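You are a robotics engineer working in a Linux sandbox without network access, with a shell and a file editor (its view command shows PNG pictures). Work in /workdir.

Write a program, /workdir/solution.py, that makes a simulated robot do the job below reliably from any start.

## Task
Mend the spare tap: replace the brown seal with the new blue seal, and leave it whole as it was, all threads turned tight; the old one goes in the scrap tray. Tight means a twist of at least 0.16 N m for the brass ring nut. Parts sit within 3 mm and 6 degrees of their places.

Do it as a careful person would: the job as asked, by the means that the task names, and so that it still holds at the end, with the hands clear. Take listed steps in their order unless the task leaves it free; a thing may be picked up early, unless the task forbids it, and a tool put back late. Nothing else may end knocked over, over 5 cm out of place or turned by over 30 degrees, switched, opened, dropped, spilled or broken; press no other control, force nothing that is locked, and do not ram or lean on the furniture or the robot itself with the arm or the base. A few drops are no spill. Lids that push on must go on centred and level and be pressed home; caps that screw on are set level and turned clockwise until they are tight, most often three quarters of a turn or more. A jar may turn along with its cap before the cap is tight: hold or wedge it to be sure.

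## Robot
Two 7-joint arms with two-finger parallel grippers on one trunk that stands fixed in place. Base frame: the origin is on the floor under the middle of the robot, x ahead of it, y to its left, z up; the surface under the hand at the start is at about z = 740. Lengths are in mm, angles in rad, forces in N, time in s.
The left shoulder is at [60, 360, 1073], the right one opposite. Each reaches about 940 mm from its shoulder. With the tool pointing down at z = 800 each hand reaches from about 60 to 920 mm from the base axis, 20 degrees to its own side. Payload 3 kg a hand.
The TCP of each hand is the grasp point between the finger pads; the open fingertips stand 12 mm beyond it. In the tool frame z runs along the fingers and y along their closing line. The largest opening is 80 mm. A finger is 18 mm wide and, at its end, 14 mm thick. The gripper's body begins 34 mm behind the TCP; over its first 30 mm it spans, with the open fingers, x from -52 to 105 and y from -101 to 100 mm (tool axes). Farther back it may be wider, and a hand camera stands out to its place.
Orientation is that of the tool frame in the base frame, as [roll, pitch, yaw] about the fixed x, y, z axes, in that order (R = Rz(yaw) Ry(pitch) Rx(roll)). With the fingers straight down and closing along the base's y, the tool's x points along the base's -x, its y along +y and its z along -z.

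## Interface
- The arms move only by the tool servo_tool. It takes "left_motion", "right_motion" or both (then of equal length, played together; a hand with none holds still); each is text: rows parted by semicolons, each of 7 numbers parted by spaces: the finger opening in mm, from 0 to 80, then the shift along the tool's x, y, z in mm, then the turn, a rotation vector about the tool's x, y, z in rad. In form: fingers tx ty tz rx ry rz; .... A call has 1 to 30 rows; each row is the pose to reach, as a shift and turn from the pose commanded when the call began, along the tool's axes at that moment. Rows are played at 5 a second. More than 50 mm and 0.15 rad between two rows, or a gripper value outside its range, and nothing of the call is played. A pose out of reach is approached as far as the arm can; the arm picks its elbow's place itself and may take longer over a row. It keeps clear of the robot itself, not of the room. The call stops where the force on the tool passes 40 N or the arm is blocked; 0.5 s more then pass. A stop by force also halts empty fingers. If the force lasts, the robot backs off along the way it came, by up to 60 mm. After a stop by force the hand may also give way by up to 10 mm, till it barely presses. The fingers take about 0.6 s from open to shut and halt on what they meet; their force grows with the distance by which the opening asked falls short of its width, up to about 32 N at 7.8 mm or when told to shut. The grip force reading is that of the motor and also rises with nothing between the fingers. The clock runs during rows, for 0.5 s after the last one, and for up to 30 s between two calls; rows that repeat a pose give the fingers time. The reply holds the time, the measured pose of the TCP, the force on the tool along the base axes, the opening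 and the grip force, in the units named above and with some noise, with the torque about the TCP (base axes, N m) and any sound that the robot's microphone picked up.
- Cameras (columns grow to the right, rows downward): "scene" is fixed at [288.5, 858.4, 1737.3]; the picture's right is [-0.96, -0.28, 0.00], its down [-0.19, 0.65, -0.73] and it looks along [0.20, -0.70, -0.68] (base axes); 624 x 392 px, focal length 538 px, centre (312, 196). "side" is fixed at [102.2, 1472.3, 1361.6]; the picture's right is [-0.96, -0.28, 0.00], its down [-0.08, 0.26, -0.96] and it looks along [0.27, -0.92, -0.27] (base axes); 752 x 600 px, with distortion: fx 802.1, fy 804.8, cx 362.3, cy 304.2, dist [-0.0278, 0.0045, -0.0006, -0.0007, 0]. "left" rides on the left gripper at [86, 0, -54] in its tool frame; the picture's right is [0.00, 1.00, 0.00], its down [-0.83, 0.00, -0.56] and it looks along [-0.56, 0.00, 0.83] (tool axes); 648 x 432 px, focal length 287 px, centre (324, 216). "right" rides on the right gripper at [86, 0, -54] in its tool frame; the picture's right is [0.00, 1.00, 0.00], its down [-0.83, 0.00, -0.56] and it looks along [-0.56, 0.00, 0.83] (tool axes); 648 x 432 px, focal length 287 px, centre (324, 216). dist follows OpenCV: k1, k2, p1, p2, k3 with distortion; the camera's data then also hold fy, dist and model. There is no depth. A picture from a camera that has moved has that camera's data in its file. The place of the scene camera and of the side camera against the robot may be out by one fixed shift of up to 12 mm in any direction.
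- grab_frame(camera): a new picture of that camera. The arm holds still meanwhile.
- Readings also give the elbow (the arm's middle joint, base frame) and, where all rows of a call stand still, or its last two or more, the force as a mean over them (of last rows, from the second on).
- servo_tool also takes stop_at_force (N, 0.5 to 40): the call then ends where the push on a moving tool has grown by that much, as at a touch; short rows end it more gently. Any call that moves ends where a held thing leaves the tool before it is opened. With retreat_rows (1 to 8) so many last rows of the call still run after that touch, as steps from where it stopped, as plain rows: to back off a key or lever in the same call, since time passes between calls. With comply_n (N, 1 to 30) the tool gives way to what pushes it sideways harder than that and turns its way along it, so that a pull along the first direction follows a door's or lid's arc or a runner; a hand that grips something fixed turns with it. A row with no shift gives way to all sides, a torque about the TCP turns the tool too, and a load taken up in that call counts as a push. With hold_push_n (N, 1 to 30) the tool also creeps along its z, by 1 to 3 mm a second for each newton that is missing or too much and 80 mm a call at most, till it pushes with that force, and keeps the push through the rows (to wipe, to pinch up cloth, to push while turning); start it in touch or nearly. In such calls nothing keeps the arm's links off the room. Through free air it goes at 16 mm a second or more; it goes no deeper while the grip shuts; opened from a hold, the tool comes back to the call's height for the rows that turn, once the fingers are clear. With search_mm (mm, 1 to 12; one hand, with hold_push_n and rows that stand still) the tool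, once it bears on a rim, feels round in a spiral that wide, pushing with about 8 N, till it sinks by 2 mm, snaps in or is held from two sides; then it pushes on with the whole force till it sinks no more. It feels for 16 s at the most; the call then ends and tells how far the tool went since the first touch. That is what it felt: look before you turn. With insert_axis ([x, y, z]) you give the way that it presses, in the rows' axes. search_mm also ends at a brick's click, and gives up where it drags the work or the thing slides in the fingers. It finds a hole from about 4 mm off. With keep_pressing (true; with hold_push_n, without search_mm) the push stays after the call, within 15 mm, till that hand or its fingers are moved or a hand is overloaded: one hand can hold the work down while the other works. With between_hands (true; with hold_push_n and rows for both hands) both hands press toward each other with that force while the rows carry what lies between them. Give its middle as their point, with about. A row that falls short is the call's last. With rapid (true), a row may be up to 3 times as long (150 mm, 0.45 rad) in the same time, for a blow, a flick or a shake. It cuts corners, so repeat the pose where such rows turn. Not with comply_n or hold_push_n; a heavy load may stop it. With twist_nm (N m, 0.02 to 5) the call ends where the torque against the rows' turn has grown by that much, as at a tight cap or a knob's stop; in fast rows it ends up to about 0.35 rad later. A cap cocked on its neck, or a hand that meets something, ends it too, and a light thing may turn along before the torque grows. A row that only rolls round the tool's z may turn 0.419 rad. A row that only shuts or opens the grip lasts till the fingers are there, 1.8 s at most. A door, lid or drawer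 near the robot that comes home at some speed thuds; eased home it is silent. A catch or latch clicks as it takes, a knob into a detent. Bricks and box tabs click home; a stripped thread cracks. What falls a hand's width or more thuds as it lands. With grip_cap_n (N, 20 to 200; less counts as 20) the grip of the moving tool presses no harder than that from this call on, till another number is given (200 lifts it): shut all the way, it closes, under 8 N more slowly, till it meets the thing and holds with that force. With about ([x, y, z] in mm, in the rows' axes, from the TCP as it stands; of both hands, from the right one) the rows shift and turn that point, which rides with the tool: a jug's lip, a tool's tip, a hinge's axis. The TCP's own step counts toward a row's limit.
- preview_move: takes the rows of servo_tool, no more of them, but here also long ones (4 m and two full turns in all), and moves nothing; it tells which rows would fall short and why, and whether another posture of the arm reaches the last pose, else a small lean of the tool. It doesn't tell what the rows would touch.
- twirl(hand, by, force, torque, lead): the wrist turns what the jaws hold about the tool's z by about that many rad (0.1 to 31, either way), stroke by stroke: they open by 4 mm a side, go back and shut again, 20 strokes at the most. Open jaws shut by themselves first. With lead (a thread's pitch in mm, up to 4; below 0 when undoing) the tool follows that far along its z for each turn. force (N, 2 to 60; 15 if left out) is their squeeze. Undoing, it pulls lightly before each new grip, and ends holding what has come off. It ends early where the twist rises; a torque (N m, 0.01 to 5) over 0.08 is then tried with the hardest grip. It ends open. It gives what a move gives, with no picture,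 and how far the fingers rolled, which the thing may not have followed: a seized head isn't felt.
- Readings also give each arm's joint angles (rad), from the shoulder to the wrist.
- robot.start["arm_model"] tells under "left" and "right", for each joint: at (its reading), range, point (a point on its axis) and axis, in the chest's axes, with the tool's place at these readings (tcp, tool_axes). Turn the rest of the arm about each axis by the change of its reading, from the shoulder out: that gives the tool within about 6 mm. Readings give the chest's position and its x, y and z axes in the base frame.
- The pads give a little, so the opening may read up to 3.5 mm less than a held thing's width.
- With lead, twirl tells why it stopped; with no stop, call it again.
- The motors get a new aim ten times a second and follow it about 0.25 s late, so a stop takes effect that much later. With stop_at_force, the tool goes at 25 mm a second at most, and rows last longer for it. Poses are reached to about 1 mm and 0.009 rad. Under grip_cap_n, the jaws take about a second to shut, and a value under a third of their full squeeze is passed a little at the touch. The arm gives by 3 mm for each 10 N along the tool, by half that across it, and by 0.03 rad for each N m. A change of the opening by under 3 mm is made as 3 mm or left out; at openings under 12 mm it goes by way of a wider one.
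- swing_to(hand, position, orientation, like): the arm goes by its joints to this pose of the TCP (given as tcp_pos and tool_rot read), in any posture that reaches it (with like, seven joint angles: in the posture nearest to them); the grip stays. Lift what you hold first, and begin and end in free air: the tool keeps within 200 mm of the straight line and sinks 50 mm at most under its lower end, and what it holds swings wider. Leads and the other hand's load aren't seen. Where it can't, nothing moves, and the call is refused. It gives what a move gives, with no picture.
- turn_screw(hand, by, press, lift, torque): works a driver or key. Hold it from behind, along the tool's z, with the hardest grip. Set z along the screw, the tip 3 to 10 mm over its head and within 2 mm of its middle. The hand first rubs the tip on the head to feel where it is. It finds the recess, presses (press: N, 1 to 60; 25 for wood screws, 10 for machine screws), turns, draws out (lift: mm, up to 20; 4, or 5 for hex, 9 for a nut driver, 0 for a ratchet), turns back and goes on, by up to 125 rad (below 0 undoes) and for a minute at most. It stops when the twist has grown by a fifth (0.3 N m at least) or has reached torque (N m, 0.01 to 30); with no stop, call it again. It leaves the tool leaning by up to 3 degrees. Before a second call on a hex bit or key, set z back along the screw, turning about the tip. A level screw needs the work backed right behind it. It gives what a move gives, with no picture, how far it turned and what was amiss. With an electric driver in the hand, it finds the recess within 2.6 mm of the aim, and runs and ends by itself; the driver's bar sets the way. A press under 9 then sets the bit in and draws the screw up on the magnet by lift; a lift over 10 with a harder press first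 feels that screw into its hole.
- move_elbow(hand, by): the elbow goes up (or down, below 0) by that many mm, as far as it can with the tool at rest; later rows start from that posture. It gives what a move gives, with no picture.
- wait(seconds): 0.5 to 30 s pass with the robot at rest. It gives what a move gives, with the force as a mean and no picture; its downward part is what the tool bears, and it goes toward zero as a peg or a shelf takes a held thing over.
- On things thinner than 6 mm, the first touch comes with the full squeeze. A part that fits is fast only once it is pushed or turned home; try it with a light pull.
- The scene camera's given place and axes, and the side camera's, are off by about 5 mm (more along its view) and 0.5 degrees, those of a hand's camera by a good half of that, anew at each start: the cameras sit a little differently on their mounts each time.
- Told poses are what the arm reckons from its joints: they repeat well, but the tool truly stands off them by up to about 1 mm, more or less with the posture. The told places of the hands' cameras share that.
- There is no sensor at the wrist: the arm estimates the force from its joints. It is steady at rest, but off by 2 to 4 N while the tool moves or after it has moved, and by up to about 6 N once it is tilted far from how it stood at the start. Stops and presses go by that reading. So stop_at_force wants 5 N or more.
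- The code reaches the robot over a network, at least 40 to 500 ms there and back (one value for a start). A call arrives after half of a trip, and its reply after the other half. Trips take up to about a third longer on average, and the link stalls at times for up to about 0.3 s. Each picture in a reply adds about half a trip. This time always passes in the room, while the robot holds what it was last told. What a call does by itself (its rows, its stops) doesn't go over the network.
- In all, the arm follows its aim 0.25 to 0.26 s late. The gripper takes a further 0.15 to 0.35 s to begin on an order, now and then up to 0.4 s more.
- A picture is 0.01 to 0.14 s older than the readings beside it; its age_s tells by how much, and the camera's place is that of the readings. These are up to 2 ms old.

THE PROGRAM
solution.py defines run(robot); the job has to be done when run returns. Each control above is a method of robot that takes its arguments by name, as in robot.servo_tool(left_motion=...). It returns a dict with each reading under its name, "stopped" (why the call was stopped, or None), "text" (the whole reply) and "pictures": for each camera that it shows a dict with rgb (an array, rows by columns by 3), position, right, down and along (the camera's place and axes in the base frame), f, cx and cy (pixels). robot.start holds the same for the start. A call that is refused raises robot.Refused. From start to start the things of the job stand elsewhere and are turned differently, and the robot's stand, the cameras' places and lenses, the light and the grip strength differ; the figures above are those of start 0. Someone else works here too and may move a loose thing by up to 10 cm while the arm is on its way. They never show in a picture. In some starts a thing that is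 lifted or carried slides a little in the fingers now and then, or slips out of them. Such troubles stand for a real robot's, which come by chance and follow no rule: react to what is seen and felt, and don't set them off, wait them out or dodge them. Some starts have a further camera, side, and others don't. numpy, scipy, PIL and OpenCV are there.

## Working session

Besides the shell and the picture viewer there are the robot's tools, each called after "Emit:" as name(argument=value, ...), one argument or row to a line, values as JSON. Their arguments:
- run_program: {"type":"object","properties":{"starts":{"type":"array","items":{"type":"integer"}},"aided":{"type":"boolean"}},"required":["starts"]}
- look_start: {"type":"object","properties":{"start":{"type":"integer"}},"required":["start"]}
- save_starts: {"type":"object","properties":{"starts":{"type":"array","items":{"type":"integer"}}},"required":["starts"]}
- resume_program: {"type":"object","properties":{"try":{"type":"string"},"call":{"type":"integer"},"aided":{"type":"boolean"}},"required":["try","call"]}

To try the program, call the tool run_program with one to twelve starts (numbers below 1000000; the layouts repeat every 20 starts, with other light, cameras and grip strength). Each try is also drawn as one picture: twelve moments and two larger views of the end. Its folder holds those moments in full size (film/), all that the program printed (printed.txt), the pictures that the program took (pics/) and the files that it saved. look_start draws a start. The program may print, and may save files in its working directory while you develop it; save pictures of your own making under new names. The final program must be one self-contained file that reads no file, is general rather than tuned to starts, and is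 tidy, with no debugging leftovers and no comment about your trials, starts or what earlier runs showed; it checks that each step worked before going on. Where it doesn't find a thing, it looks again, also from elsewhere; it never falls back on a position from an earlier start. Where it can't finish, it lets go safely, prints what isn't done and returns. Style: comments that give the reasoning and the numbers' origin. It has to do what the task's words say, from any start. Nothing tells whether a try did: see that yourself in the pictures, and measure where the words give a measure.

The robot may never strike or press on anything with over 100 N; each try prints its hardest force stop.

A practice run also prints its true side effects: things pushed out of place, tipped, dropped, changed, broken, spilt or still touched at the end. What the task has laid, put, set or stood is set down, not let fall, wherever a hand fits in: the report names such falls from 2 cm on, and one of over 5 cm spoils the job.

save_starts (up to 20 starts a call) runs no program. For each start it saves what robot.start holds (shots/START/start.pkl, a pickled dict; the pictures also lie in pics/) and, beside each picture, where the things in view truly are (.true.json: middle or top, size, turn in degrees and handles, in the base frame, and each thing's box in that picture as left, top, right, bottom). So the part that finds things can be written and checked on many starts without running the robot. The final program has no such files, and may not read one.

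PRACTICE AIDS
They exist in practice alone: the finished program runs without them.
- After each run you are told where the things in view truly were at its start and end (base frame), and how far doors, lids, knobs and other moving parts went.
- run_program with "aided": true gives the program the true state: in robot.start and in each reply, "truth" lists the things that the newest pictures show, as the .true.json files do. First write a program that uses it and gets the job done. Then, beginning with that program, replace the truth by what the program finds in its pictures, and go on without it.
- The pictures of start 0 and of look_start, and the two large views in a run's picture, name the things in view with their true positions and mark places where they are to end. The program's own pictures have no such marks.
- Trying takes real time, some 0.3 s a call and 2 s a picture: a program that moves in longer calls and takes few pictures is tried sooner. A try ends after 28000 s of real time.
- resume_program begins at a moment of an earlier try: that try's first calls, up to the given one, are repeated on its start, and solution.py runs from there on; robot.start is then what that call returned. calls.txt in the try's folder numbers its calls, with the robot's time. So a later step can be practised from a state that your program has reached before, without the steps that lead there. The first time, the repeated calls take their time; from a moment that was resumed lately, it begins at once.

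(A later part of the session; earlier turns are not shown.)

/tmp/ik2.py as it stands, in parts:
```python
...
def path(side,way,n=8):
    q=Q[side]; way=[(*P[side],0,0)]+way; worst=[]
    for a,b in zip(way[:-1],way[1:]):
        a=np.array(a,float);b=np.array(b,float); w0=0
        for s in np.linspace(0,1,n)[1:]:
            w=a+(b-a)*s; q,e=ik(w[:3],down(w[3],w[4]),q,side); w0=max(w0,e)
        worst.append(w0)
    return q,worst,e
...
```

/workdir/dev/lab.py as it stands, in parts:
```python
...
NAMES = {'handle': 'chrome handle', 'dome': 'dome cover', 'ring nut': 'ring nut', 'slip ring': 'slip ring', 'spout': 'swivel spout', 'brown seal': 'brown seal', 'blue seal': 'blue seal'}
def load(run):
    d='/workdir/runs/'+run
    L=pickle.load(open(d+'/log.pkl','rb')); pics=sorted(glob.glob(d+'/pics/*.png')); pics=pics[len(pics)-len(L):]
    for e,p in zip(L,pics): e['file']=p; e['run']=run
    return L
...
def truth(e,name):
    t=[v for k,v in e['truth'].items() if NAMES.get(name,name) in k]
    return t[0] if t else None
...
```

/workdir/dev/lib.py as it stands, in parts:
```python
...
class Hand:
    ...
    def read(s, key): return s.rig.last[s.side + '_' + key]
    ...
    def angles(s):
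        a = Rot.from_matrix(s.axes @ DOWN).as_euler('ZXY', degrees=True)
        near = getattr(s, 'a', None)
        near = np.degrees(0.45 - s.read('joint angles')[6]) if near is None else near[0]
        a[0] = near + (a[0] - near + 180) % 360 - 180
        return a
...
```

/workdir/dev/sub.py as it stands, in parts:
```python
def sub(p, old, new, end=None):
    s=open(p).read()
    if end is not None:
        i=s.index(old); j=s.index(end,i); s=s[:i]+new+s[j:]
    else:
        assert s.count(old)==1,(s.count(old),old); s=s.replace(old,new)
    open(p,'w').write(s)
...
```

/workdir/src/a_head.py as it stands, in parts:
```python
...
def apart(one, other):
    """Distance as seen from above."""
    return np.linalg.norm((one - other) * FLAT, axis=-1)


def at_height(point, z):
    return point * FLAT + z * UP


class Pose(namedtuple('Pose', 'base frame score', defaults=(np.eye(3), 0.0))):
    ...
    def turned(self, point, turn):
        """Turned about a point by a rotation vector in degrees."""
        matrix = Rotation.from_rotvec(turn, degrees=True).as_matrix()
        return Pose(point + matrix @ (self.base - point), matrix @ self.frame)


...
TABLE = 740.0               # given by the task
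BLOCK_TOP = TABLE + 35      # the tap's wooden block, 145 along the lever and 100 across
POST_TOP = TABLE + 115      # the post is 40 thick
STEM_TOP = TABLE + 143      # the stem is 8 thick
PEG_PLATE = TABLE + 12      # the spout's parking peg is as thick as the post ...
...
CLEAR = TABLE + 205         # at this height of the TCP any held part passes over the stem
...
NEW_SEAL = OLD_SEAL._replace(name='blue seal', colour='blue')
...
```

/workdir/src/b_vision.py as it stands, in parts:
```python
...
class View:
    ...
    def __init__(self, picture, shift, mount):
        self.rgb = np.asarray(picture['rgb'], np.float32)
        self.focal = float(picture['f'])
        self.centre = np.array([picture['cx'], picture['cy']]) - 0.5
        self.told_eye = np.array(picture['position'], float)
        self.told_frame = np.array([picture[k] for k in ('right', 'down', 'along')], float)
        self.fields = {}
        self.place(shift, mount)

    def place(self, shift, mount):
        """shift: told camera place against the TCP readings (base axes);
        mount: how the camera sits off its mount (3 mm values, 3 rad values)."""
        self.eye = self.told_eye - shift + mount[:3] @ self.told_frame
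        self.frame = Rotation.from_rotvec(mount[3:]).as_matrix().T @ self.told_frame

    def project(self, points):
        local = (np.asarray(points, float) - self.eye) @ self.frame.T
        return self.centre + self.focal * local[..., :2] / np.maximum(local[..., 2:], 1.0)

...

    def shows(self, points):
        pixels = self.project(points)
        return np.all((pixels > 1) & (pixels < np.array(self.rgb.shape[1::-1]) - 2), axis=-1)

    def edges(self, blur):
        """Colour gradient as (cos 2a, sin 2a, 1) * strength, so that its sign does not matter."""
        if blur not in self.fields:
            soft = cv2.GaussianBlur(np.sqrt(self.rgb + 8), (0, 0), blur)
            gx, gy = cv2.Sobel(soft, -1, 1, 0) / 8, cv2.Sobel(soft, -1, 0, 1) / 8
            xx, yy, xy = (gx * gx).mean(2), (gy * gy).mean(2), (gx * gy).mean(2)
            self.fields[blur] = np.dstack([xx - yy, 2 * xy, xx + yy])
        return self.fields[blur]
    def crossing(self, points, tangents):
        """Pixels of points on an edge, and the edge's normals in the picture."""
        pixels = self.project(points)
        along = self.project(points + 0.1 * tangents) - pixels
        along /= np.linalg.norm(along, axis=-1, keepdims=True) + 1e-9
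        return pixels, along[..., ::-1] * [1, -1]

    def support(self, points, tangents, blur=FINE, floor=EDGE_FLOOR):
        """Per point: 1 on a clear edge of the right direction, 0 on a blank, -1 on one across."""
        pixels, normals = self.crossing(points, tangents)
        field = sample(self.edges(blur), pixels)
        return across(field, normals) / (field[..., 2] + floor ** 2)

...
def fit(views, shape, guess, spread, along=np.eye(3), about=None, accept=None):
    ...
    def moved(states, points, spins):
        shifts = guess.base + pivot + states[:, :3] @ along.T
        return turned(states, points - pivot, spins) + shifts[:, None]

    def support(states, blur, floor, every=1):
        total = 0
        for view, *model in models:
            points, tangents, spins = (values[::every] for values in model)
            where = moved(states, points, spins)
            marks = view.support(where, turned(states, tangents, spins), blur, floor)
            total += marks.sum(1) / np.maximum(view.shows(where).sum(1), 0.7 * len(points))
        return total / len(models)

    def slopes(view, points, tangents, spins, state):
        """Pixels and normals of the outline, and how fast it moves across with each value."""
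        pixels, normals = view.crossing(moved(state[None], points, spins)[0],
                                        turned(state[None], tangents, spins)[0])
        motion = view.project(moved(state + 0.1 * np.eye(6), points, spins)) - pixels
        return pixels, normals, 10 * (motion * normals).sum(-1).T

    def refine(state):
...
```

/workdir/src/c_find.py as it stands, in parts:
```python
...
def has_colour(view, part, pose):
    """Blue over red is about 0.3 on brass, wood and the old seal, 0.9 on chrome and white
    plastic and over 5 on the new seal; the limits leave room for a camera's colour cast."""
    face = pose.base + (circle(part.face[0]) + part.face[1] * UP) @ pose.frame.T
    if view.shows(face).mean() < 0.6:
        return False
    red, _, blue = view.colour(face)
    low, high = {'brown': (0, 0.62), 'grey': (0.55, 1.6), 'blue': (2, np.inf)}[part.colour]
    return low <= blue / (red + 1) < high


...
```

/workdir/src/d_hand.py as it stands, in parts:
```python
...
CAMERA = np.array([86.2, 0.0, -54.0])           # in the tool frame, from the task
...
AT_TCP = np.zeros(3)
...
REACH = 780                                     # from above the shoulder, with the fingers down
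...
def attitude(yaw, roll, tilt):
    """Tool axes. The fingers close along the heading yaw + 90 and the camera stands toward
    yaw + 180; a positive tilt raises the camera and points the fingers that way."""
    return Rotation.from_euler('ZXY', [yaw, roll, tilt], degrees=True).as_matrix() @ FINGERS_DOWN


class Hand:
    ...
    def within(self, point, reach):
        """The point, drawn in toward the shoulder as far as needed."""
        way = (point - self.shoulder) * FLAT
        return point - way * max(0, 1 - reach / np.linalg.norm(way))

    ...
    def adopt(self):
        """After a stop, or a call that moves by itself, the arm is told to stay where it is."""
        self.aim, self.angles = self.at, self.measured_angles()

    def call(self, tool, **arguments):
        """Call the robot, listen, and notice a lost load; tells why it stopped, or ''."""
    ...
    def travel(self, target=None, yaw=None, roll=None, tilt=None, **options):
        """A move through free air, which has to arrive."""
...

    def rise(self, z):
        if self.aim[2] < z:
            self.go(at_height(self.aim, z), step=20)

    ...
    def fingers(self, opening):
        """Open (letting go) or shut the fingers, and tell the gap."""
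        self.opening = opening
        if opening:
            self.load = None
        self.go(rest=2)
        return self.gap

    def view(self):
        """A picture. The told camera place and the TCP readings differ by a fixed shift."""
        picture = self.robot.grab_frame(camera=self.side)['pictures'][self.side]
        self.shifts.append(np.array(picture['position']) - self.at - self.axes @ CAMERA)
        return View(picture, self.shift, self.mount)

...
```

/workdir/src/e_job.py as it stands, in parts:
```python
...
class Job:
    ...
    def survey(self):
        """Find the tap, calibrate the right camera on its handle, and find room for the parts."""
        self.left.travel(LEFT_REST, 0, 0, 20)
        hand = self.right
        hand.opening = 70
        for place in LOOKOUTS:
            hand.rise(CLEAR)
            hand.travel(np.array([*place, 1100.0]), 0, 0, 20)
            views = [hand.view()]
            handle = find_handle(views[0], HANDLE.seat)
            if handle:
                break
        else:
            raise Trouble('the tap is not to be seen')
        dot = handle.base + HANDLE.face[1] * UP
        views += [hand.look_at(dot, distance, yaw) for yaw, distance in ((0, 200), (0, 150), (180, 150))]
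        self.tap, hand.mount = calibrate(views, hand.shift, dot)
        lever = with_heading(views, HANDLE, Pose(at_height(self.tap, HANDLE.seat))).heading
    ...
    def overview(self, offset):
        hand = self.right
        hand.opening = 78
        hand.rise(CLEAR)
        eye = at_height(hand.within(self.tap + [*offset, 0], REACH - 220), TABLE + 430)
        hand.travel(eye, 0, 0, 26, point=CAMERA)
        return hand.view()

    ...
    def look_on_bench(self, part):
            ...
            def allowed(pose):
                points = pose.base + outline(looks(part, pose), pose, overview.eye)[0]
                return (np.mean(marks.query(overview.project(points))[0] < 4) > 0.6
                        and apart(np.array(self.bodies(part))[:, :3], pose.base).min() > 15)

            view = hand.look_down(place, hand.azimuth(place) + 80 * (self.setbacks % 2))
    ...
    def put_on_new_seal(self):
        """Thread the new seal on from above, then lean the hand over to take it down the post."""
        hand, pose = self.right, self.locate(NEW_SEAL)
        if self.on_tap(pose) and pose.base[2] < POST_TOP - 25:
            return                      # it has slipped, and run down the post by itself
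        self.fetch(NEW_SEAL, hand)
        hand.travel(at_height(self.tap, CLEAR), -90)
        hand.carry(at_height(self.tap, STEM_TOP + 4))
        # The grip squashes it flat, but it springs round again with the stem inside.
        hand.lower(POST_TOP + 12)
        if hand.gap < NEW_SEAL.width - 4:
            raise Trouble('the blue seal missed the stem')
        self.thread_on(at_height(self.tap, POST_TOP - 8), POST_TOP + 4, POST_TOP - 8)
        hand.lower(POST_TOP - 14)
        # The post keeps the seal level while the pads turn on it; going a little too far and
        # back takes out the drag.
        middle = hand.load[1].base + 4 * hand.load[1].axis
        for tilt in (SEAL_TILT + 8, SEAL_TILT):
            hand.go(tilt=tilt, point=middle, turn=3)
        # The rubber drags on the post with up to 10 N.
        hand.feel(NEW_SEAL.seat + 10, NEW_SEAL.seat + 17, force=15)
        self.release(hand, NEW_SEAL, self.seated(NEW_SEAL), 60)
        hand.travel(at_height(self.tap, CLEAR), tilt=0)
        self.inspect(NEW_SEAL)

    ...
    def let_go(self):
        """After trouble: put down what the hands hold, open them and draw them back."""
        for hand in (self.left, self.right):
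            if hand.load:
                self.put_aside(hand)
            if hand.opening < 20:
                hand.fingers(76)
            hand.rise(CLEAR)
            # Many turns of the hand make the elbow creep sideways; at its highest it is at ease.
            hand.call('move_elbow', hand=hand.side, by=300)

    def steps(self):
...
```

```bash
cd /workdir && ls; ls dev; cat dev/mk.py dev/spy.py dev/sub.py dev/tr.sh dev/lab.py dev/pic.py dev/mont.py; ls -d */ | head -50; ls runs 2>/dev/null | tail -20
```

```text
dev
pics
runs
shots
solution.py
src
src_v1
src_v2
start0
an.py
b_vision_old.py
base.py
cal.pkl
cam.py
data.py
e1.py
e10.py
e11.py
e12.py
e13.py
e14.py
e15.py
e16.py
e2.py
e20.py
e21.py
e22.py
e23.py
e24.py
e25.py
e26.py
e27.py
e28.py
e29.py
e3.py
e4.py
e5.py
e6.py
e7.py
e8.py
e9.py
ev.py
f1.py
f2.py
f3.py
g1.py
hist.py
kin.py
lab.py
lib.py
ls.py
mk.py
mont.py
p1.py
pic.py
shapes.py
spy.py
sub.py
tr.sh
v0.py
x1.py
x2.py
x3.py
x4.py
x5.py
# mk.py            -> final program;  mk.py spy -> with logging;  mk.py RUN STEPWORDS [LASTWORDS|experiment.py] -> resume build
import sys,glob,pickle
src=''.join(open(f).read() for f in sorted(glob.glob('/workdir/src/*.py')))
a=sys.argv[1:]
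if a: src+=open('/workdir/dev/spy.py').read()
if a and a[0].endswith('.py'):
    src+=open(a[0]).read()+'\n_run=lambda spy: experiment(Job(spy), spy)\n'
elif len(a)>1:
    st=pickle.load(open(glob.glob('/workdir/runs/'+a[0]+'*/states.pkl')[0],'rb'))
    n,(name,state)=[(n,s) for n,s in st.items() if a[1] in s[0]][0]
    last=None
    if len(a)>2 and a[2].endswith('.py'): src+=open(a[2]).read()
    elif len(a)>2: last=a[2]
    src+='RESUME = %r\n'%((n,name,state,last),); print('call',n,name)
import os
if os.environ.get('DROPS'): src+='DROPS = %s\n'%os.environ['DROPS']
compile(src,'solution.py','exec'); open('/workdir/solution.py','w').write(src)


# ======================= development wrapper (not part of the program) =======================
import sys as _sys, pickle as _pickle, inspect as _inspect, traceback as _tb, re as _re
np.set_printoptions(precision=1, suppress=True, linewidth=200)
_run, _Job = run, Job
_S = dict(n=0, truth={}, log=[], job=None, t=0, states={})
_NAMES = {'handle': 'chrome handle', 'dome': 'dome cover', 'ring nut': 'ring nut', 'slip ring': 'slip ring', 'spout': 'swivel spout', 'brown seal': 'brown seal', 'blue seal': 'blue seal'}
def _true(name):
    t = [v for k, v in _S['truth'].items() if _NAMES[name] in k]
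    if not t: return None
    t = t[0]; c = np.array(t['centre'], float)
    b = c - {'handle': 37.2, 'spout': 78.2}.get(name, 0) * toward(t['yaw']) - UP * {'handle': 18.3, 'spout': 41, 'dome': 12, 'ring nut': 8.5}.get(name, 4)
    if name == 'spout': b = c - leaning(t['yaw'], t['tilt']) @ [78, 0, 41.5]
    return b, t['tilt'], t['yaw']
def _stack():
    f = _sys._getframe(2); out = []
    while f:
        n = f.f_code.co_name
        if n not in ('call', 'play', 'go', 'run', 'attempt', '<listcomp>', '<genexpr>', '<module>', 'f', '_resume') and f.f_code.co_filename == _stack.__code__.co_filename: out.append(n)
        f = f.f_back
    return '/'.join(out[::-1])
class _Spy:
    def __init__(s, robot, trace): s.r, s.trace, s.start, s.Refused = robot, trace, robot.start, robot.Refused
    def __getattr__(s, tool):
        def f(**kw):
            where = _stack(); job = _S['job']; drop = False
            if tool == 'servo_tool' and DROPS:
                side = 'left' if 'left_motion' in kw else 'right'; h = getattr(job, side)
                rng = _S.setdefault('rng', np.random.default_rng(int(sum(s.start['right_tcp_pos']) * 10 + np.asarray(s.start['pictures']['right']['rgb']).sum() % 1000 if 'pictures' in s.start and s.start['pictures'] else 0)))
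                if h.load and where.endswith(('rise', 'travel')) and _S.get('drops', {}).get(h.load[0].name, 0) < 2 and 'put_aside' not in where and 'turn_up' not in where and rng.random() < DROPS * (2 if where.endswith('rise') else 1):
                    rows = kw[side + '_motion'].split('; '); rows = rows[:rng.integers(len(rows)) + 1]; last = rows[-1].split(' ', 1)[1]
                    kw = {side + '_motion': '; '.join(rows + ['%.1f %s' % (min(max(h.gap + 6, 56 if h.load[0] in SEALS else 0), 80), last)] * 4)}; drop = True
                    _S.setdefault('drops', {})[h.load[0].name] = _S.get('drops', {}).get(h.load[0].name, 0) + 1
            r = getattr(s.r, tool)(**kw); _S['n'] += 1
            if drop: r = dict(r, stopped='the held thing left the tool'); print('  DROP @%d' % _S['n'], h.load[0].name, '/'.join(where.split('/')[-3:]), np.round(np.array(r[side + '_tcp_pos']) - job.tap))
            t = r.get('truth') or []
            if isinstance(t, dict): t = t.get('things', t)
            now = {x['name']: x for x in t}
            if tool == 'grab_frame':
                _S['truth'].update(now); h = getattr(job, kw['camera'], None)
                _S['log'].append(dict(n=_S['n'], tag=where, cam=kw['camera'], truth=now, at=h and h.at, axes=h and h.axes, gap=h and h.gap, mount=h and h.mount, shift=h.shift if h and h.shifts else None, tap=job.tap, load=h and h.load and (h.load[0].name, tuple(h.held))))
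                print(_S['n'], where, 'PIC', kw['camera'], file=s.trace)
            elif 'left_tcp_pos' in r:
                side = kw.get('hand') or ('left' if 'left_motion' in kw else 'right'); _S['t'] = r['time']; _S.setdefault('q', []).append((_S['n'], side, r[side + '_joint angles'], r[side + '_elbow'], r[side + '_tcp_pos'], r[side + '_tool_rot']))
                ex = [x for x in r['text'].split('\n') if x and not x.startswith(('left', 'right', 'chest', 'time', 'stopped', 'stops so', 'hardest press'))]
                opts = {k: v for k, v in kw.items() if not k.endswith('motion') and k != 'hand'}
                a = Rotation.from_matrix(Rotation.from_euler('xyz', r[side + '_tool_rot']).as_matrix() @ FINGERS_DOWN).as_euler('ZXY', degrees=True)
                print(_S['n'], where, side[0], 't%.0f' % r['time'], np.array(r[side + '_tcp_pos']) - (job.tap if job.tap is not None else 0), a, 'F', np.array(r[side + '_force']), 'Tz', r[side + '_torque'][2], 'gap', r[side + '_finger_gap'], 'E%d,%d,%d' % tuple(r[side + '_elbow']), opts or '', _re.sub(r'stopped in row (\d+) \(\w+ hand\): ', r'r\1 ', r['stopped'] or '')[:70], ex or '', file=s.trace)
            s.trace.flush()
            return r
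        return f
class Job(_Job):
    def __init__(s, robot):
        _S['job'] = s; _Job.__init__(s, robot)
    def attempt(s, name, step):
        _S['states'][_S['n']] = (name, _dump(s))
        print('##', _S['n'], name, file=_S['trace'])
        return _Job.attempt(s, name, step)
def _dump(s):
    hands = {h.side: dict(aim=h.aim.tolist(), angles=h.angles.tolist(), opening=float(h.opening), shift=h.shift.tolist() if h.shifts else None, mount=h.mount.tolist()) for h in (s.left, s.right)}
    P = lambda p: p and (p.base.tolist(), p.frame.tolist(), float(p.score))
    return dict(hands=hands, tap=None if s.tap is None else s.tap.tolist(), peg=P(s.peg), home={k: P(v) for k, v in s.home.items()}, where={k: P(v) for k, v in s.where.items()}, lost=sorted(s.lost), spots=[x.tolist() for x in s.spots], clearing=None if s.clearing is None else s.clearing.tolist(), tray=None if s.tray is None else s.tray.tolist())
def _load(s, d):
    P = lambda p: p and Pose(np.array(p[0]), np.array(p[1]), p[2])
    s.tap = np.array(d['tap']); s.peg = P(d['peg']); s.home = {k: P(v) for k, v in d['home'].items()}; s.where = {k: P(v) for k, v in d['where'].items()}; s.lost = set(d['lost']); s.spots = [np.array(x) for x in d['spots']]
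    s.clearing = np.array(d.get('clearing') or at_height(s.tap + [*CLEARING[0], 0], TABLE)); s.tray = d.get('tray') and np.array(d['tray'])
    for h in (s.left, s.right):
        e = d['hands'][h.side]; h.aim, h.angles, h.opening, h.mount = np.array(e['aim']), np.array(e['angles']), e['opening'], np.array(e['mount']); h.shifts = [np.array(e['shift'])] * 5 if e['shift'] else []
_check = Hand.check_load
def _cl(h):
    before = h.held; n = _S['n']; _check(h); t = _true(h.load[0].name); A = level(h.angles[0]); p = h.held
    print('     load', h.load[0].name, 'moved', A.T @ (p.base - before.base), 'axis', np.degrees(A.T @ p.axis)[:2], 'head %.1f score %.2f base z %.1f' % (p.heading, p.score, p.base[2]), ('ERR %s true tilt %s yaw %s' % (A.T @ (p.base - t[0]), t[1], t[2])) if t and n != _S['n'] else '', file=_S['trace'])
_cl.__name__ = 'check_load'; Hand.check_load = _cl
_loc = _Job.locate
def _lo(job, part):
    was = part.name in job.lost; p = _loc(job, part)
    if was:
        t = [v for k, v in _S['truth'].items() if _NAMES[part.name] in k]; t = t[0] if t else dict(centre=[0, 0, 0], tilt=-1, yaw=0)
        c = p.at(*{'handle': [37.2, 0, 18.3], 'spout': [78, 0, 41.5]}.get(part.name, [0, 0, part.face[1] / 2]))
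        print('  @%d %s at %s err %s lean %.0f/%d head %.0f/%d score %.2f' % (_S['n'], part.name, np.round(p.base - job.tap), c - t['centre'], p.lean, t['tilt'], p.heading, t['yaw'], p.score))
    return p
_lo.__name__ = 'locate'; _Job.locate = _lo
class _Tee:
    def __init__(s, *f): s.f = f
    def write(s, x):
        for f in s.f: f.write(x)
    def flush(s): pass
RESUME = None
DROPS = 0
def run(robot):
    out = _sys.stdout; _S['trace'] = tr = open('trace.txt', 'w'); _sys.stdout = _Tee(out, tr)
    try:
        spy = _Spy(robot, tr)
        if RESUME is None: _run(spy)
        else: _resume(spy)
    except Exception: _tb.print_exc(file=_sys.stdout)
    finally:
        print('t=%.0f calls=%d' % (_S['t'], _S['n'])); _sys.stdout = out; tr.close(); _pickle.dump(_S['log'], open('log.pkl', 'wb')); _pickle.dump(_S.get('q'), open('q.pkl', 'wb')); _pickle.dump(_S['states'], open('states.pkl', 'wb'))
def _resume(spy):
    n, name, state, last = RESUME; _S['n'] = n
    job = Job(spy); _load(job, state)
    if 'experiment' in globals(): return experiment(job, spy)
    steps = job.steps(); names = [s[0] for s in steps]
    for s in steps[names.index(name):names.index(last) + 1 if last else None]:
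        if not job.attempt(*s): print('FAILED', s[0]); break

def sub(p, old, new, end=None):
    s=open(p).read()
    if end is not None:
        i=s.index(old); j=s.index(end,i); s=s[:i]+new+s[j:]
    else:
        assert s.count(old)==1,(s.count(old),old); s=s.replace(old,new)
    open(p,'w').write(s)
A,B,C,D,E=['/workdir/src/'+n for n in ('a_head.py','b_vision.py','c_find.py','d_hand.py','e_job.py')]
#!/bin/bash
# tr.sh RUN FROM TO : compact trace between two call numbers
awk -v a=$2 -v b=$3 '{n=($1=="##")?$2:$1} n ~ /^[0-9]+$/ {c=n+0} c>=a && c<=b' /workdir/runs/$1*/trace.txt | sed -E "s/[a-z_]+\/([a-z_]+\/[a-z_]+) /\1 /; s/^([0-9]+) ([a-z_]+\/)+([a-z_]+\/[a-z_]+) /\1 \3 /; s/the force on the tool changed.*(\[|$)/TOUCH /; s/ +/ /g; s/\[ /[/g; s/'stop_at_force': /f/; s/ Tz [-0-9.]+//" | cut -c1-${4:-170}
# helpers for offline work on logged runs
import sys, glob, pickle, json, time
import numpy as np, cv2
sys.path.insert(0,'/workdir/dev')
exec(''.join(open(f).read() for f in sorted(glob.glob('/workdir/src/*.py'))))
np.set_printoptions(precision=1, suppress=True, linewidth=200)
NAMES = {'handle': 'chrome handle', 'dome': 'dome cover', 'ring nut': 'ring nut', 'slip ring': 'slip ring', 'spout': 'swivel spout', 'brown seal': 'brown seal', 'blue seal': 'blue seal'}
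def load(run):
    d='/workdir/runs/'+run
    L=pickle.load(open(d+'/log.pkl','rb')); pics=sorted(glob.glob(d+'/pics/*.png')); pics=pics[len(pics)-len(L):]
    for e,p in zip(L,pics): e['file']=p; e['run']=run
    return L
def view_of(e):
    j=json.load(open(e['file'][:-4]+'.json')); j=j.get('camera',j) if isinstance(j.get('camera'),dict) else j
    j['rgb']=cv2.imread(e['file'])[:,:,::-1]
    shift=e['shift'] if e['shift'] is not None else np.array(j['position'])-e['at']-e['axes']@CAMERA
    return View(j,shift,e['mount'])
def truth(e,name):
    t=[v for k,v in e['truth'].items() if NAMES.get(name,name) in k]
    return t[0] if t else None
def draw(v,shape,p,size=150,sc=2,text=''):
    P,T,_=outline(shape,p,v.eye); px=v.project(p.base+P); c=np.clip(px.mean(0),-50,[700,480]).astype(int)
    im=cv2.resize(np.pad(v.rgb[:,:,::-1],((300,300),(300,300),(0,0)))[c[1]+300-size//2:c[1]+300+size//2,c[0]+300-size//2:c[0]+300+size//2].astype(np.uint8),None,fx=sc,fy=sc,interpolation=cv2.INTER_CUBIC)
    for q in px: cv2.circle(im,tuple(np.round((q-c+size//2+0.5)*sc-0.5).astype(int).tolist()),1,(0,255,0),-1)
    cv2.putText(im,text,(3,12),0,0.42,(0,255,255),1)
    return im
def crop(v,point,size=150,sc=2,text=''):
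    c=np.clip(v.project(point),-50,[700,480]).astype(int)
    im=cv2.resize(np.pad(v.rgb[:,:,::-1],((300,300),(300,300),(0,0)))[c[1]+300-size//2:c[1]+300+size//2,c[0]+300-size//2:c[0]+300+size//2].astype(np.uint8),None,fx=sc,fy=sc,interpolation=cv2.INTER_CUBIC)
    cv2.putText(im,text,(3,12),0,0.42,(0,255,255),1)
    return im
def sheet(ims,n=5,f='/tmp/m.png'):
    ims=list(ims)
    while len(ims)%n: ims.append(ims[0]*0)
    cv2.imwrite(f,np.vstack([np.hstack(ims[i:i+n]) for i in range(0,len(ims),n)]))
def ortho(views,centre,half=(420,760),sc=0.8):
    xs=np.arange(half[0],-half[0],-1/sc); ys=np.arange(half[1],-half[1],-1/sc)
    P=np.stack([*np.meshgrid(xs+centre[0],ys+centre[1],indexing='ij'),np.full((len(xs),len(ys)),TABLE)],-1)
    out=np.zeros(P.shape,np.float32); best=np.full(P.shape[:2],1e9)
    for v in views:
        px=v.project(P); ok=v.shows(P)&(px[...,1]<290); d=np.linalg.norm(P-v.eye,axis=-1)
        m=ok&(d<best); out[m]=sample(v.rgb,px)[m]; best[m]=d[m]
    im=out[:,:,::-1].astype(np.uint8).copy()
    for y in range(-700,701,100):
        u=int((half[1]-y)*sc); cv2.line(im,(u,0),(u,8),(0,255,255)); cv2.putText(im,str(y),(u-12,20),0,0.35,(0,255,255),1)
    for x in range(-400,401,100):
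        u=int((half[0]-x)*sc); cv2.line(im,(0,u),(8,u),(0,255,255)); cv2.putText(im,str(x),(10,u+4),0,0.35,(0,255,255),1)
    return im
# pic.py RUN N : file name of the picture taken at call N
import pickle,glob,sys
def files(run):
    d=glob.glob('/workdir/runs/'+run+'*')[0] if not run.endswith('/') else '/workdir/runs/'+run
    L=pickle.load(open(d+'/log.pkl','rb')); pics=sorted(glob.glob(d+'/pics/*.png')); pics=pics[len(pics)-len(L):]
    return {e['n']:p for e,p in zip(L,pics)}
if __name__=='__main__':
    f=files(sys.argv[1]); print(' '.join(f[int(n)] for n in sys.argv[2:]))
import sys, cv2, numpy as np
# mont.py out cols scale files[:x0,y0,x1,y1]
out, cols, sc = sys.argv[1], int(sys.argv[2]), float(sys.argv[3])
ims=[]
for f in sys.argv[4:]:
    c=None
    if ':' in f: f,c=f.split(':'); c=[int(v) for v in c.split(',')]
    im=cv2.imread(f)
    if c: im=im[c[1]:c[3],c[0]:c[2]]
    im=cv2.resize(im,None,fx=sc,fy=sc,interpolation=cv2.INTER_CUBIC if sc>1 else cv2.INTER_AREA)
    cv2.putText(im,'/'.join(f.split('/')[-3::2])[-30:],(3,12),0,0.42,(0,255,255),1)
    ims.append(im)
h=max(i.shape[0] for i in ims); w=max(i.shape[1] for i in ims)
ims=[cv2.copyMakeBorder(i,0,h-i.shape[0],0,w-i.shape[1],0) for i in ims]
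while len(ims)%cols: ims.append(np.zeros_like(ims[0]))
cv2.imwrite(out,np.vstack([np.hstack(ims[i:i+cols]) for i in range(0,len(ims),cols)]))
dev/
pics/
runs/
shots/
src/
src_v1/
src_v2/
start0/
056_start22
056_start29
057_start22
058_start22
059_start22
060_start22
061_start25
062_start0
062_start1
062_start2
062_start3
063_start1
064_start2
064_start3
064_start4
064_start5
065_start2
065_start3
065_start4
065_start5
```

```bash
cd /workdir && cp -r src src_v3 && cat > /tmp/ed.py <<'EOF'
exec(open('dev/sub.py').read())
sub(E,"        if hand.gap < NEW_SEAL.width - 4:\n","        if hand.fingers(0) < NEW_SEAL.width - 4:\n")
sub(D,"    def rise(self, z):\n",'''    def swing(self, target, yaw, tilt, point=AT_TCP):
        """Travel high up by the joints, into the posture nearest to that of the start.

        Rows let the elbow creep sideways with each turn of the hand, until goals are out of reach.
        """
        self.rise(CLEAR + 60)               # a swing may sag by 50
        axes = attitude(yaw, 0, tilt)
        self.call('swing_to', hand=self.side, position=(target - axes @ point).tolist(),
                  orientation=Rotation.from_matrix(axes).as_euler('xyz').tolist(),
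                  like=list(self.robot.start[f'{self.side}_joint angles']))
        self.angles[0] = yaw
        self.adopt()
        self.travel(target, yaw, 0, tilt, point=point)

    def rise(self, z):
''')
sub(E,'''        hand.rise(CLEAR)
        eye = at_height(hand.within(self.tap + [*offset, 0], REACH - 220), TABLE + 430)
        hand.travel(eye, 0, 0, 26, point=CAMERA)
''','''        eye = at_height(hand.within(self.tap + [*offset, 0], REACH - 220), TABLE + 430)
        hand.swing(eye, 0, 26, CAMERA)
''')
sub(E,'''            # Many turns of the hand make the elbow creep sideways; at its highest it is at ease.
            hand.call('move_elbow', hand=hand.side, by=300)
''','')
sub(E,'''                return (np.mean(marks.query(overview.project(points))[0] < 4) > 0.6
''','''                return (np.mean(marks.query(overview.project(points))[0] < 4) > 0.6
                        and min(pose.base[2], *points[:, 2]) > TABLE - 8
''')
EOF
python /tmp/ed.py && grep -n "DROP\|Trying\|  @" runs/065_start3/printed.txt | head -60; dev/tr.sh 065_start3 495 540
```

```text
1:  DROP @37 handle take_off/park/travel [-14. -29. 944.]
2:Trying to take off the handle: the handle slipped out of the fingers.
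3:  @54 handle at [-120. -114.  758.] err [ 1.7  0.7 -0.9] lean 88/90 head -109/-110 score 0.61
4:  @75 handle at [-352. -288.  758.] err [-0.6  0.7 -2.3] lean 90/90 head 38/38 score 0.58
5:  @94 handle at [-342. -278.  740.] err [-0.2 -0.3  0.3] lean 0/0 head 82/83 score 0.55
6:  @115 handle at [-296. -293.  740.] err [-0.8  0.5  0.3] lean 0/0 head 129/129 score 0.59
7:Trying to take off the handle: the handle slipped out of the fingers.
8:  @136 handle at [-227. -291.  767.] err [1.3 0.7 1.1] lean 173/175 head 39/38 score 0.65
9:  @157 handle at [-354. -286.  767.] err [0.1 0.3 0.2] lean 174/175 head 37/38 score 0.65
10:Trying to take off the handle: the right hand cannot reach its goal.
11:  @186 handle at [-356. -279.  758.] err [-0.2  0.8 -1.2] lean 90/90 head 33/32 score 0.58
12:  @206 handle at [-341. -272.  740.] err [-0.2 -0.5  0.3] lean 0/0 head 96/97 score 0.62
13:  @228 handle at [-295. -292.  740.] err [0.4 0.3 0.3] lean 0/0 head 128/128 score 0.68
14:  DROP @251 dome lay/carry/travel [-150. -245.  912.]
15:Trying to take off the dome: the dome slipped out of the fingers.
16:  @264 dome at [-151. -245.  740.] err [0.6 0.7 0. ] lean 0/0 head -0/-145 score 0.71
17:  DROP @337 slip ring lay/carry/travel [-150.  -95.  811.]
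18:Trying to take off the slip ring: the slip ring slipped out of the fingers.
19:  @350 slip ring at [-149.  -95.  740.] err [0.6 1.8 0. ] lean 0/0 head -0/-135 score 0.87
20:  @422 blue seal at [-227.   89.  752.] err [0.  1.5 0. ] lean 0/0 head -0/-97 score 0.84
21:  DROP @432 blue seal put_on_new_seal/travel [-113.   44.  945.]
22:Trying to put on the blue seal: the blue seal slipped out of the fingers.
23:  @445 blue seal at [-111.   41.  740.] err [-0.1  0.   0. ] lean 0/0 head -0/-128 score 0.87
24:Trying to put on the blue seal: the blue seal missed the stem.
25:Trying to put on the blue seal: the blue seal slipped out of the fingers.
26:  @474 blue seal at [-320. -259.  740.] err [0.3 1.  0. ] lean 0/0 head 0/151 score 0.88
27:  DROP @513 spout hang_spout/carry/travel [-50.  36. 904.]
28:Trying to put on the spout: the spout slipped out of the fingers.
29:Trying to put on the spout: the spout is not to be seen.
30:  @565 spout at [-25. -12. 879.] err [  63.1 -133.7   74.8] lean 48/3 head -97/147 score 0.55
31:Trying to put on the spout: the fingers closed to 0, which is not the spout.
32:Trying to put on the spout: the spout is not to be seen.
33:Trying to put on the spout: the spout is not to be seen.
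34:  @619 spout at [-25. -13. 878.] err [  62.7 -133.9   75.1] lean 48/3 head -97/147 score 0.55
35:Trying to put on the spout: the fingers closed to 0, which is not the spout.
36:Trying to put on the spout: the spout is not to be seen.
37:  @656 spout at [-134.  -95.  720.] err [-152.5 -156.5  -99.7] lean 17/3 head -165/147 score 0.61
38:Trying to put on the spout: the fingers closed to 0, which is not the spout.
495 release/fingers r t1164 [-0.3 -8.6 804.5] [-90.2 -0. 60.4] F [1.9 0.5 0.7] gap 59.8 E276,-129,1151 
496 release/rise r t1166 [-0.4 -8.9 945.3] [-90.1 -0.2 59.9] F [1.5 1.9 0.7] gap 59.8 E243,-137,1226 
497 put_on_new_seal/travel r t1168 [0.2 -0.7 944.9] [-90.3 -0.1 -0.1] F [-1.4 -0.8 0.7] gap 59.8 E214,-84,1158 
498 inspect/view PIC right
## 498 put on the spout
499 hover/rise r t1170 [-0. -0. 944.5] [-90.2 -0.1 0. ] F [-1. -1. 1.1] gap 44.8 E214,-85,1160 
500 hover/travel r t1175 [11.7 -113.5 945.5] [73.7 0.1 0.2] F [0.1 0.7 -0.1] gap 44.8 E223,-119,1220 
501 hover/travel r t1179 [21.5 -200.2 946. ] [-160. 0.2 0. ] F [0.5 0.4 -0.1] gap 44.8 E246,-184,1275 
502 lift_spout/view PIC right
503 lift_spout/travel r t1181 [20.2 -201.9 818.2] [-160.2 0.3 0. ] F [0.1 -0.4 0.6] gap 44.8 E286,-186,1233 
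504 grasp/feel r t1183 [20.1 -201.3 793.1] [-160.2 0.2 0. ] F [0.4 1. 0.2] gap 44.8 E294,-188,1221 {f8} 
505 grasp/fingers r t1185 [20.1 -201.1 793.4] [-160.2 0.2 0. ] F [0.2 1.3 0.3] gap 18.8 E294,-188,1221 
506 fetch/lift_spout r t1186 [21.3 -200.9 799.1] [-160.2 0.1 -2. ] F [-0.4 -0.1 -1.9] gap 18.8 E296,-189,1221 
507 fetch/lift_spout r t1188 [20.8 -201. 834.3] [-160.2 0.1 -1.9] F [2. 1. -1.4] gap 18.8 E285,-192,1239 
508 lift_spout/rise r t1190 [21.5 -200.7 945.2] [-160.2 0.1 -2. ] F [0. 0.6 -3.5] gap 18.8 E255,-210,1287 
509 carry/travel r t1192 [-50.8 35.8 946.9] [145.1 0.5 -2.1] F [0.5 -0.4 -2.5] gap 18.8 E204,-130,1254 
510 check_load/view PIC right
 load spout moved [-1.8 -0.6 1.8] axis [3.2 0.1] head 145.3 score 0.67 base z 906.4 ERR [-1.3 -0.2 0.8] true tilt 3 yaw 145.0
511 carry/travel r t1194 [-50.2 35.8 904. ] [144.4 0.7 -5.5] F [1.1 -0.8 -1.2] gap 18.8 E218,-126,1237 
512 hang_spout/view PIC right
 DROP @513 spout carry/travel [-50. 36. 904.]
513 carry/travel r t1196 [-50.2 35.8 904. ] [144.5 0.7 -5.4] F [-0.2 -1. 0.4] gap 24.8 E218,-126,1237 the held thing left the tool 
514 travel/fingers r t1198 [-50.2 35.8 904. ] [144.5 0.7 -5.4] F [0. -1. 0.2] gap 0.0 E218,-126,1237 
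Trying to put on the spout: the spout slipped out of the fingers.
515 let_go l t1199 [-205.5 380.4 1079.4] [-0. 0.1 20. ] F [0.8 0.2 -0.4] gap 56.0 E87,369,1398 {'by': 300} 
516 let_go/fingers r t1200 [-50.2 35.8 904. ] [144.5 0.7 -5.4] F [-0.4 -1.2 0.2] gap 75.8 E218,-126,1237 
517 let_go/rise r t1202 [-50.3 35.7 945.2] [144.4 0.7 -5.4] F [0.2 -0.1 0.8] gap 75.8 E212,-133,1252 
518 let_go r t1203 [-49.8 34.9 944.9] [144.4 0.7 -5.3] F [0.3 0.1 0.4] gap 75.8 E244,-187,1278 {'by': 300} 
519 look_round/travel r t1208 [26.2 48.7 944. ] [15.9 0.3 1.3] F [-0.1 -0.4 -0.3] gap 75.8 E274,-137,1177 
520 look_round/travel r t1210 [-7.3 3.1 943.9] [-25.2 0.3 3.2] F [0.3 -0.2 1. ] gap 75.8 E228,-120,1216 
521 look_round/view PIC right
522 look_round/travel r t1215 [-0.7 -5.9 945. ] [85.1 -0.1 3.3] F [0.8 0.1 1.7] gap 75.8 E238,-142,1238 
523 look_round/view PIC right
524 overview/rise r t1246 [-0.1 -7. 944.1] [85. -0. 3.2] F [1. 0. 1.6] gap 75.8 E238,-143,1237 
525 overview/travel r t1249 [-168. 28. 1082.8] [-0.2 0. 26.2] F [-1.2 -0.2 1. ] gap 75.8 E172,-156,1302 
526 overview/view PIC right
527 look_down/travel r t1253 [44. -155.4 990.3] [97. -0. 22.2] F [0.3 -0.4 0.3] gap 75.8 E253,-169,1254 
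528 look_down/view PIC right
529 look_down/travel r t1286 [-112.2 115.6 990.6] [123. -0.1 22.2] F [0.1 0.1 0. ] gap 75.8 E159,-111,1261 
530 look_down/view PIC right
531 look_round/travel r t1322 [-57. 178.7 942.8] [15.9 -0.2 -11.9] F [0.8 0.5 0.1] gap 75.8 E191,-89,1198 
532 look_round/view PIC right
533 look_round/travel r t1324 [16. 90.2 943.1] [62.7 -0.2 -12. ] F [1. 0.3 1.4] gap 75.8 E252,-138,1216 
534 look_round/view PIC right
535 overview/rise r t1355 [16. 89.3 944.9] [62.4 -0.2 -11.9] F [1.1 -0.1 0. ] gap 75.8 E251,-138,1217 
536 overview/travel r t1358 [-135.9 -279.8 1083.2] [-0.2 -0.1 25.8] F [-1. -0.8 0.6] gap 75.8 E172,-252,1360 
537 overview/view PIC right
Trying to put on the spout: the spout is not to be seen.
538 let_go l t1360 [-205.4 380.1 1079.4] [-0.1 0.1 20. ] F [0. -2.1 -0.3] gap 56.0 E87,369,1398 {'by': 300} 
539 let_go r t1361 [-135.8 -280.7 1082.9] [0. -0.3 26. ] F [-0.9 -1. -0.3] gap 75.8 E176,-320,1375 {'by': 300} 
540 look_round/travel r t1365 [-6.1 -1.5 943.9] [5. 0.1 3.4] F [1. -0.8 0.9] gap 75.8 E247,-156,1244 
```

```bash
cd /workdir && python dev/mont.py /tmp/m.png 2 1 $(python dev/pic.py 065_start3 521 523 526 528)
```

```text
(no output)
```

View /tmp/m.png

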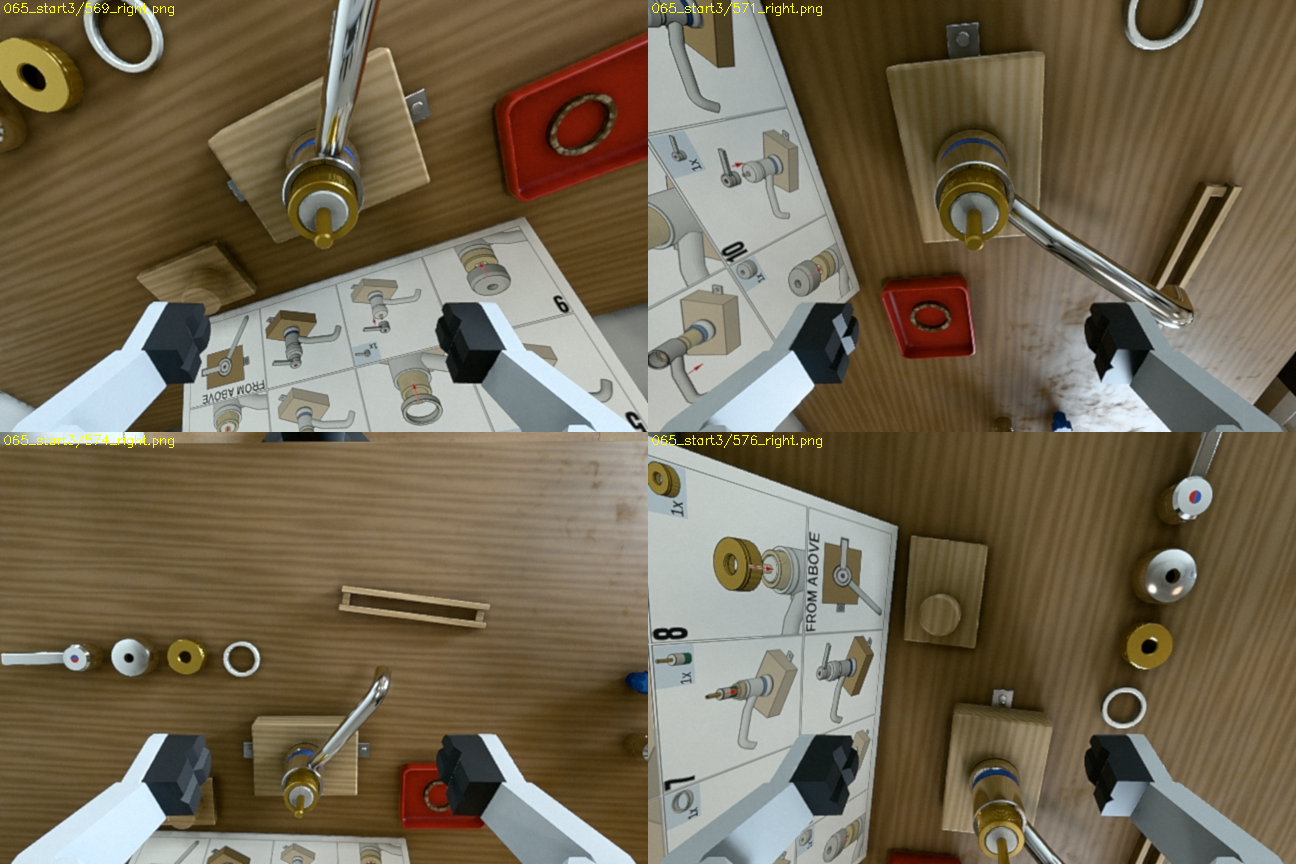

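```bash
cd /workdir && cat > /tmp/ed.py <<'EOF'
exec(open('dev/sub.py').read())
sub(B,'''        self.fields = {}
        self.place(shift, mount)
''','''        self.fields = {}
        self.post = None                # the middle of the top of a post that hides things
        self.place(shift, mount)
''')
sub(B,'''    def shows(self, points):
        pixels = self.project(points)
        return np.all((pixels > 1) & (pixels < np.array(self.rgb.shape[1::-1]) - 2), axis=-1)
''','''    def shows(self, points):
        """Which points are in the picture, and not behind the post."""
        pixels = self.project(points)
        inside = np.all((pixels > 1) & (pixels < np.array(self.rgb.shape[1::-1]) - 2), axis=-1)
        if self.post is None:
            return inside
        rays, gaps = self.eye - points, self.post - points
        nearest = (gaps * rays)[..., :2].sum(-1) / (rays[..., :2] ** 2).sum(-1)
        share = np.clip(nearest, 0, gaps[..., 2] / rays[..., 2])
        return inside & ((share < 0) | (apart(gaps, share[..., None] * rays) > POST_RADIUS))
''')
sub(B,'''            marks = view.support(where, turned(states, tangents, spins), blur, floor)
            total += marks.sum(1) / np.maximum(view.shows(where).sum(1), 0.7 * len(points))
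''','''            shown = view.shows(where)
            marks = shown * view.support(where, turned(states, tangents, spins), blur, floor)
            total += marks.sum(1) / np.maximum(shown.sum(1), 0.7 * len(points))
''')
sub(B,'''        """Pixels and normals of the outline, and how fast it moves across with each value."""
        pixels, normals = view.crossing(moved(state[None], points, spins)[0],
                                        turned(state[None], tangents, spins)[0])
        motion = view.project(moved(state + 0.1 * np.eye(6), points, spins)) - pixels
        return pixels, normals, 10 * (motion * normals).sum(-1).T
''','''        """Pixels and normals of the outline, and how fast it moves across with each value."""
        where = moved(state[None], points, spins)[0]
        pixels, normals = view.crossing(where, turned(state[None], tangents, spins)[0])
        motion = view.project(moved(state + 0.1 * np.eye(6), points, spins)) - pixels
        return pixels, normals, 10 * (view.shows(where) * (motion * normals).sum(-1)).T
''')
sub(A,'''POST_TOP = TABLE + 115      # the post is 40 thick
''','''POST_TOP, POST_RADIUS = TABLE + 115, 20
''')
sub(C,"    if view.shows(face).mean() < 0.6:","    if view.shows(face).mean() < 0.4:")
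EOF
python /tmp/ed.py; cat > dev/h1.py <<'EOF'
exec(open('/workdir/dev/lab.py').read())
import os,re
cases=[]
for d in sorted(glob.glob('/workdir/runs/0[56]*')):
    run=os.path.basename(d)
    if not os.path.exists(d+'/log.pkl') or not os.path.exists(d+'/trace.txt'): continue
    L=load(run); tr=open(d+'/trace.txt').read().split('\n')
    es=[e for e in L if 'look_on_posts' in e['tag']]
    for a,b in zip(es[::2],es[1::2]):
        step=[l for l in tr if l.startswith('##') and int(l.split()[1])<a['n']][-1]
        name=[n for n in NAMES if n in step][0]
        t=truth(a,name) or truth(b,name)
        cases.append((run,a,b,name,t))
        print(run,a['n'],name,t and (np.round(np.array(t['centre'])-a['tap']),t['tilt'],t['yaw']))
pickle.dump(cases,open('/tmp/posts.pkl','wb'))
EOF
python dev/h1.py
```

```text
056_start22 183 blue seal (array([-86.,  58., 756.]), 0, -91.0)
056_start22 211 blue seal (array([-87.,  63., 756.]), 0, -94.0)
056_start22 240 blue seal (array([-92.,  62., 756.]), 0, -76.0)
056_start22 268 blue seal (array([-92.,  62., 756.]), 0, -81.0)
056_start22 296 blue seal (array([-99.,  67., 756.]), 29, -93.0)
056_start22 325 blue seal (array([-101.,   68.,  754.]), 26, -79.0)
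056_start29 185 blue seal (array([-143.,   81.,  756.]), 0, -105.0)
056_start29 213 blue seal (array([-142.,   80.,  756.]), 0, -107.0)
056_start29 242 blue seal (array([-142.,   80.,  756.]), 0, -109.0)
056_start29 271 blue seal (array([-156.,   88.,  756.]), 0, -95.0)
056_start29 299 blue seal (array([-153.,   86.,  756.]), 0, -102.0)
056_start29 343 blue seal (array([-151.,   88.,  760.]), 33, -103.0)
057_start22 181 blue seal (array([-84.,  61., 756.]), 0, -86.0)
057_start22 207 blue seal (array([-83.,  61., 756.]), 0, -80.0)
057_start22 233 blue seal (array([-82.,  66., 756.]), 0, -77.0)
057_start22 259 blue seal (array([-83.,  67., 756.]), 0, -74.0)
057_start22 285 blue seal (array([-83.,  67., 756.]), 0, -76.0)
057_start22 311 blue seal (array([-82.,  67., 756.]), 0, -75.0)
057_start22 337 blue seal (array([-82.,  65., 756.]), 0, -81.0)
062_start0 201 blue seal (array([  0.,   1., 853.]), 21, 136.0)
062_start0 213 blue seal (array([  0.,   2., 853.]), 23, 139.0)
062_start0 305 spout (array([   2., -204.,  798.]), 4, -163.0)
062_start1 131 slip ring (array([  8.,   3., 853.]), 37, -76.0)
062_start1 145 slip ring (array([  6.,   8., 853.]), 38, -60.0)
062_start1 248 blue seal (array([-11.,   3., 854.]), 32, 129.0)
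062_start1 260 blue seal (array([-13.,   3., 855.]), 24, 140.0)
062_start1 274 blue seal (array([-103.,   34.,  744.]), 0, 118.0)
062_start1 300 blue seal (array([-107.,   45.,  744.]), 0, 116.0)
062_start1 326 blue seal (array([-107.,   45.,  744.]), 0, 116.0)
062_start1 353 blue seal (array([-106.,   47.,  744.]), 0, 116.0)
062_start1 379 blue seal (array([-106.,   51.,  744.]), 0, 117.0)
062_start2 74 handle (array([-267., -372.,  758.]), 0, -36.0)
062_start3 37 handle (array([-111., -215.,  750.]), 23, 13.0)
062_start3 48 handle (array([-111., -215.,  750.]), 23, 13.0)
062_start3 59 handle (array([-111., -215.,  750.]), 23, 13.0)
062_start3 71 handle (array([-111., -215.,  750.]), 23, 13.0)
062_start3 82 handle (array([-111., -215.,  750.]), 23, 13.0)
062_start3 93 handle (array([-111., -215.,  750.]), 23, 13.0)
062_start3 105 handle (array([-111., -215.,  750.]), 23, 13.0)
065_start2 144 dome (array([-26., -51., 787.]), 0, -96.0)
065_start2 166 dome (array([-26., -51., 787.]), 0, -96.0)
065_start2 189 dome (array([-26., -51., 787.]), 0, -96.0)
065_start2 211 dome (array([-26., -51., 787.]), 0, -96.0)
065_start2 232 dome (array([-26., -51., 787.]), 0, -96.0)
065_start2 254 dome (array([-26., -51., 787.]), 0, -96.0)
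065_start2 276 dome (array([-26., -51., 787.]), 0, -96.0)
065_start3 44 handle (array([-117., -155.,  755.]), 90, -110.0)
065_start3 521 spout (array([-67.,  43., 838.]), 3, 147.0)
065_start3 541 spout (array([-67.,  43., 838.]), 3, 147.0)
065_start3 577 spout (array([-67.,  43., 838.]), 3, 147.0)
065_start3 590 spout (array([-67.,  43., 838.]), 3, 147.0)
065_start3 608 spout (array([-67.,  43., 838.]), 3, 147.0)
065_start3 631 spout (array([-67.,  43., 838.]), 3, 147.0)
065_start3 644 spout (array([-67.,  43., 838.]), 3, 147.0)
065_start4 135 spout (array([ -67., -247.,  765.]), 17, -167.0)
065_start5 174 ring nut (array([ -0.,   0., 857.]), 0, 26.0)
065_start5 202 ring nut (array([-105., -142.,  748.]), 0, -45.0)
065_start5 240 slip ring (array([ -0.,   0., 840.]), 2, -85.0)
065_start5 261 slip ring (array([ -0.,   0., 840.]), 2, -85.0)
065_start5 401 spout (array([-99., -93., 758.]), 90, 180.0)
```

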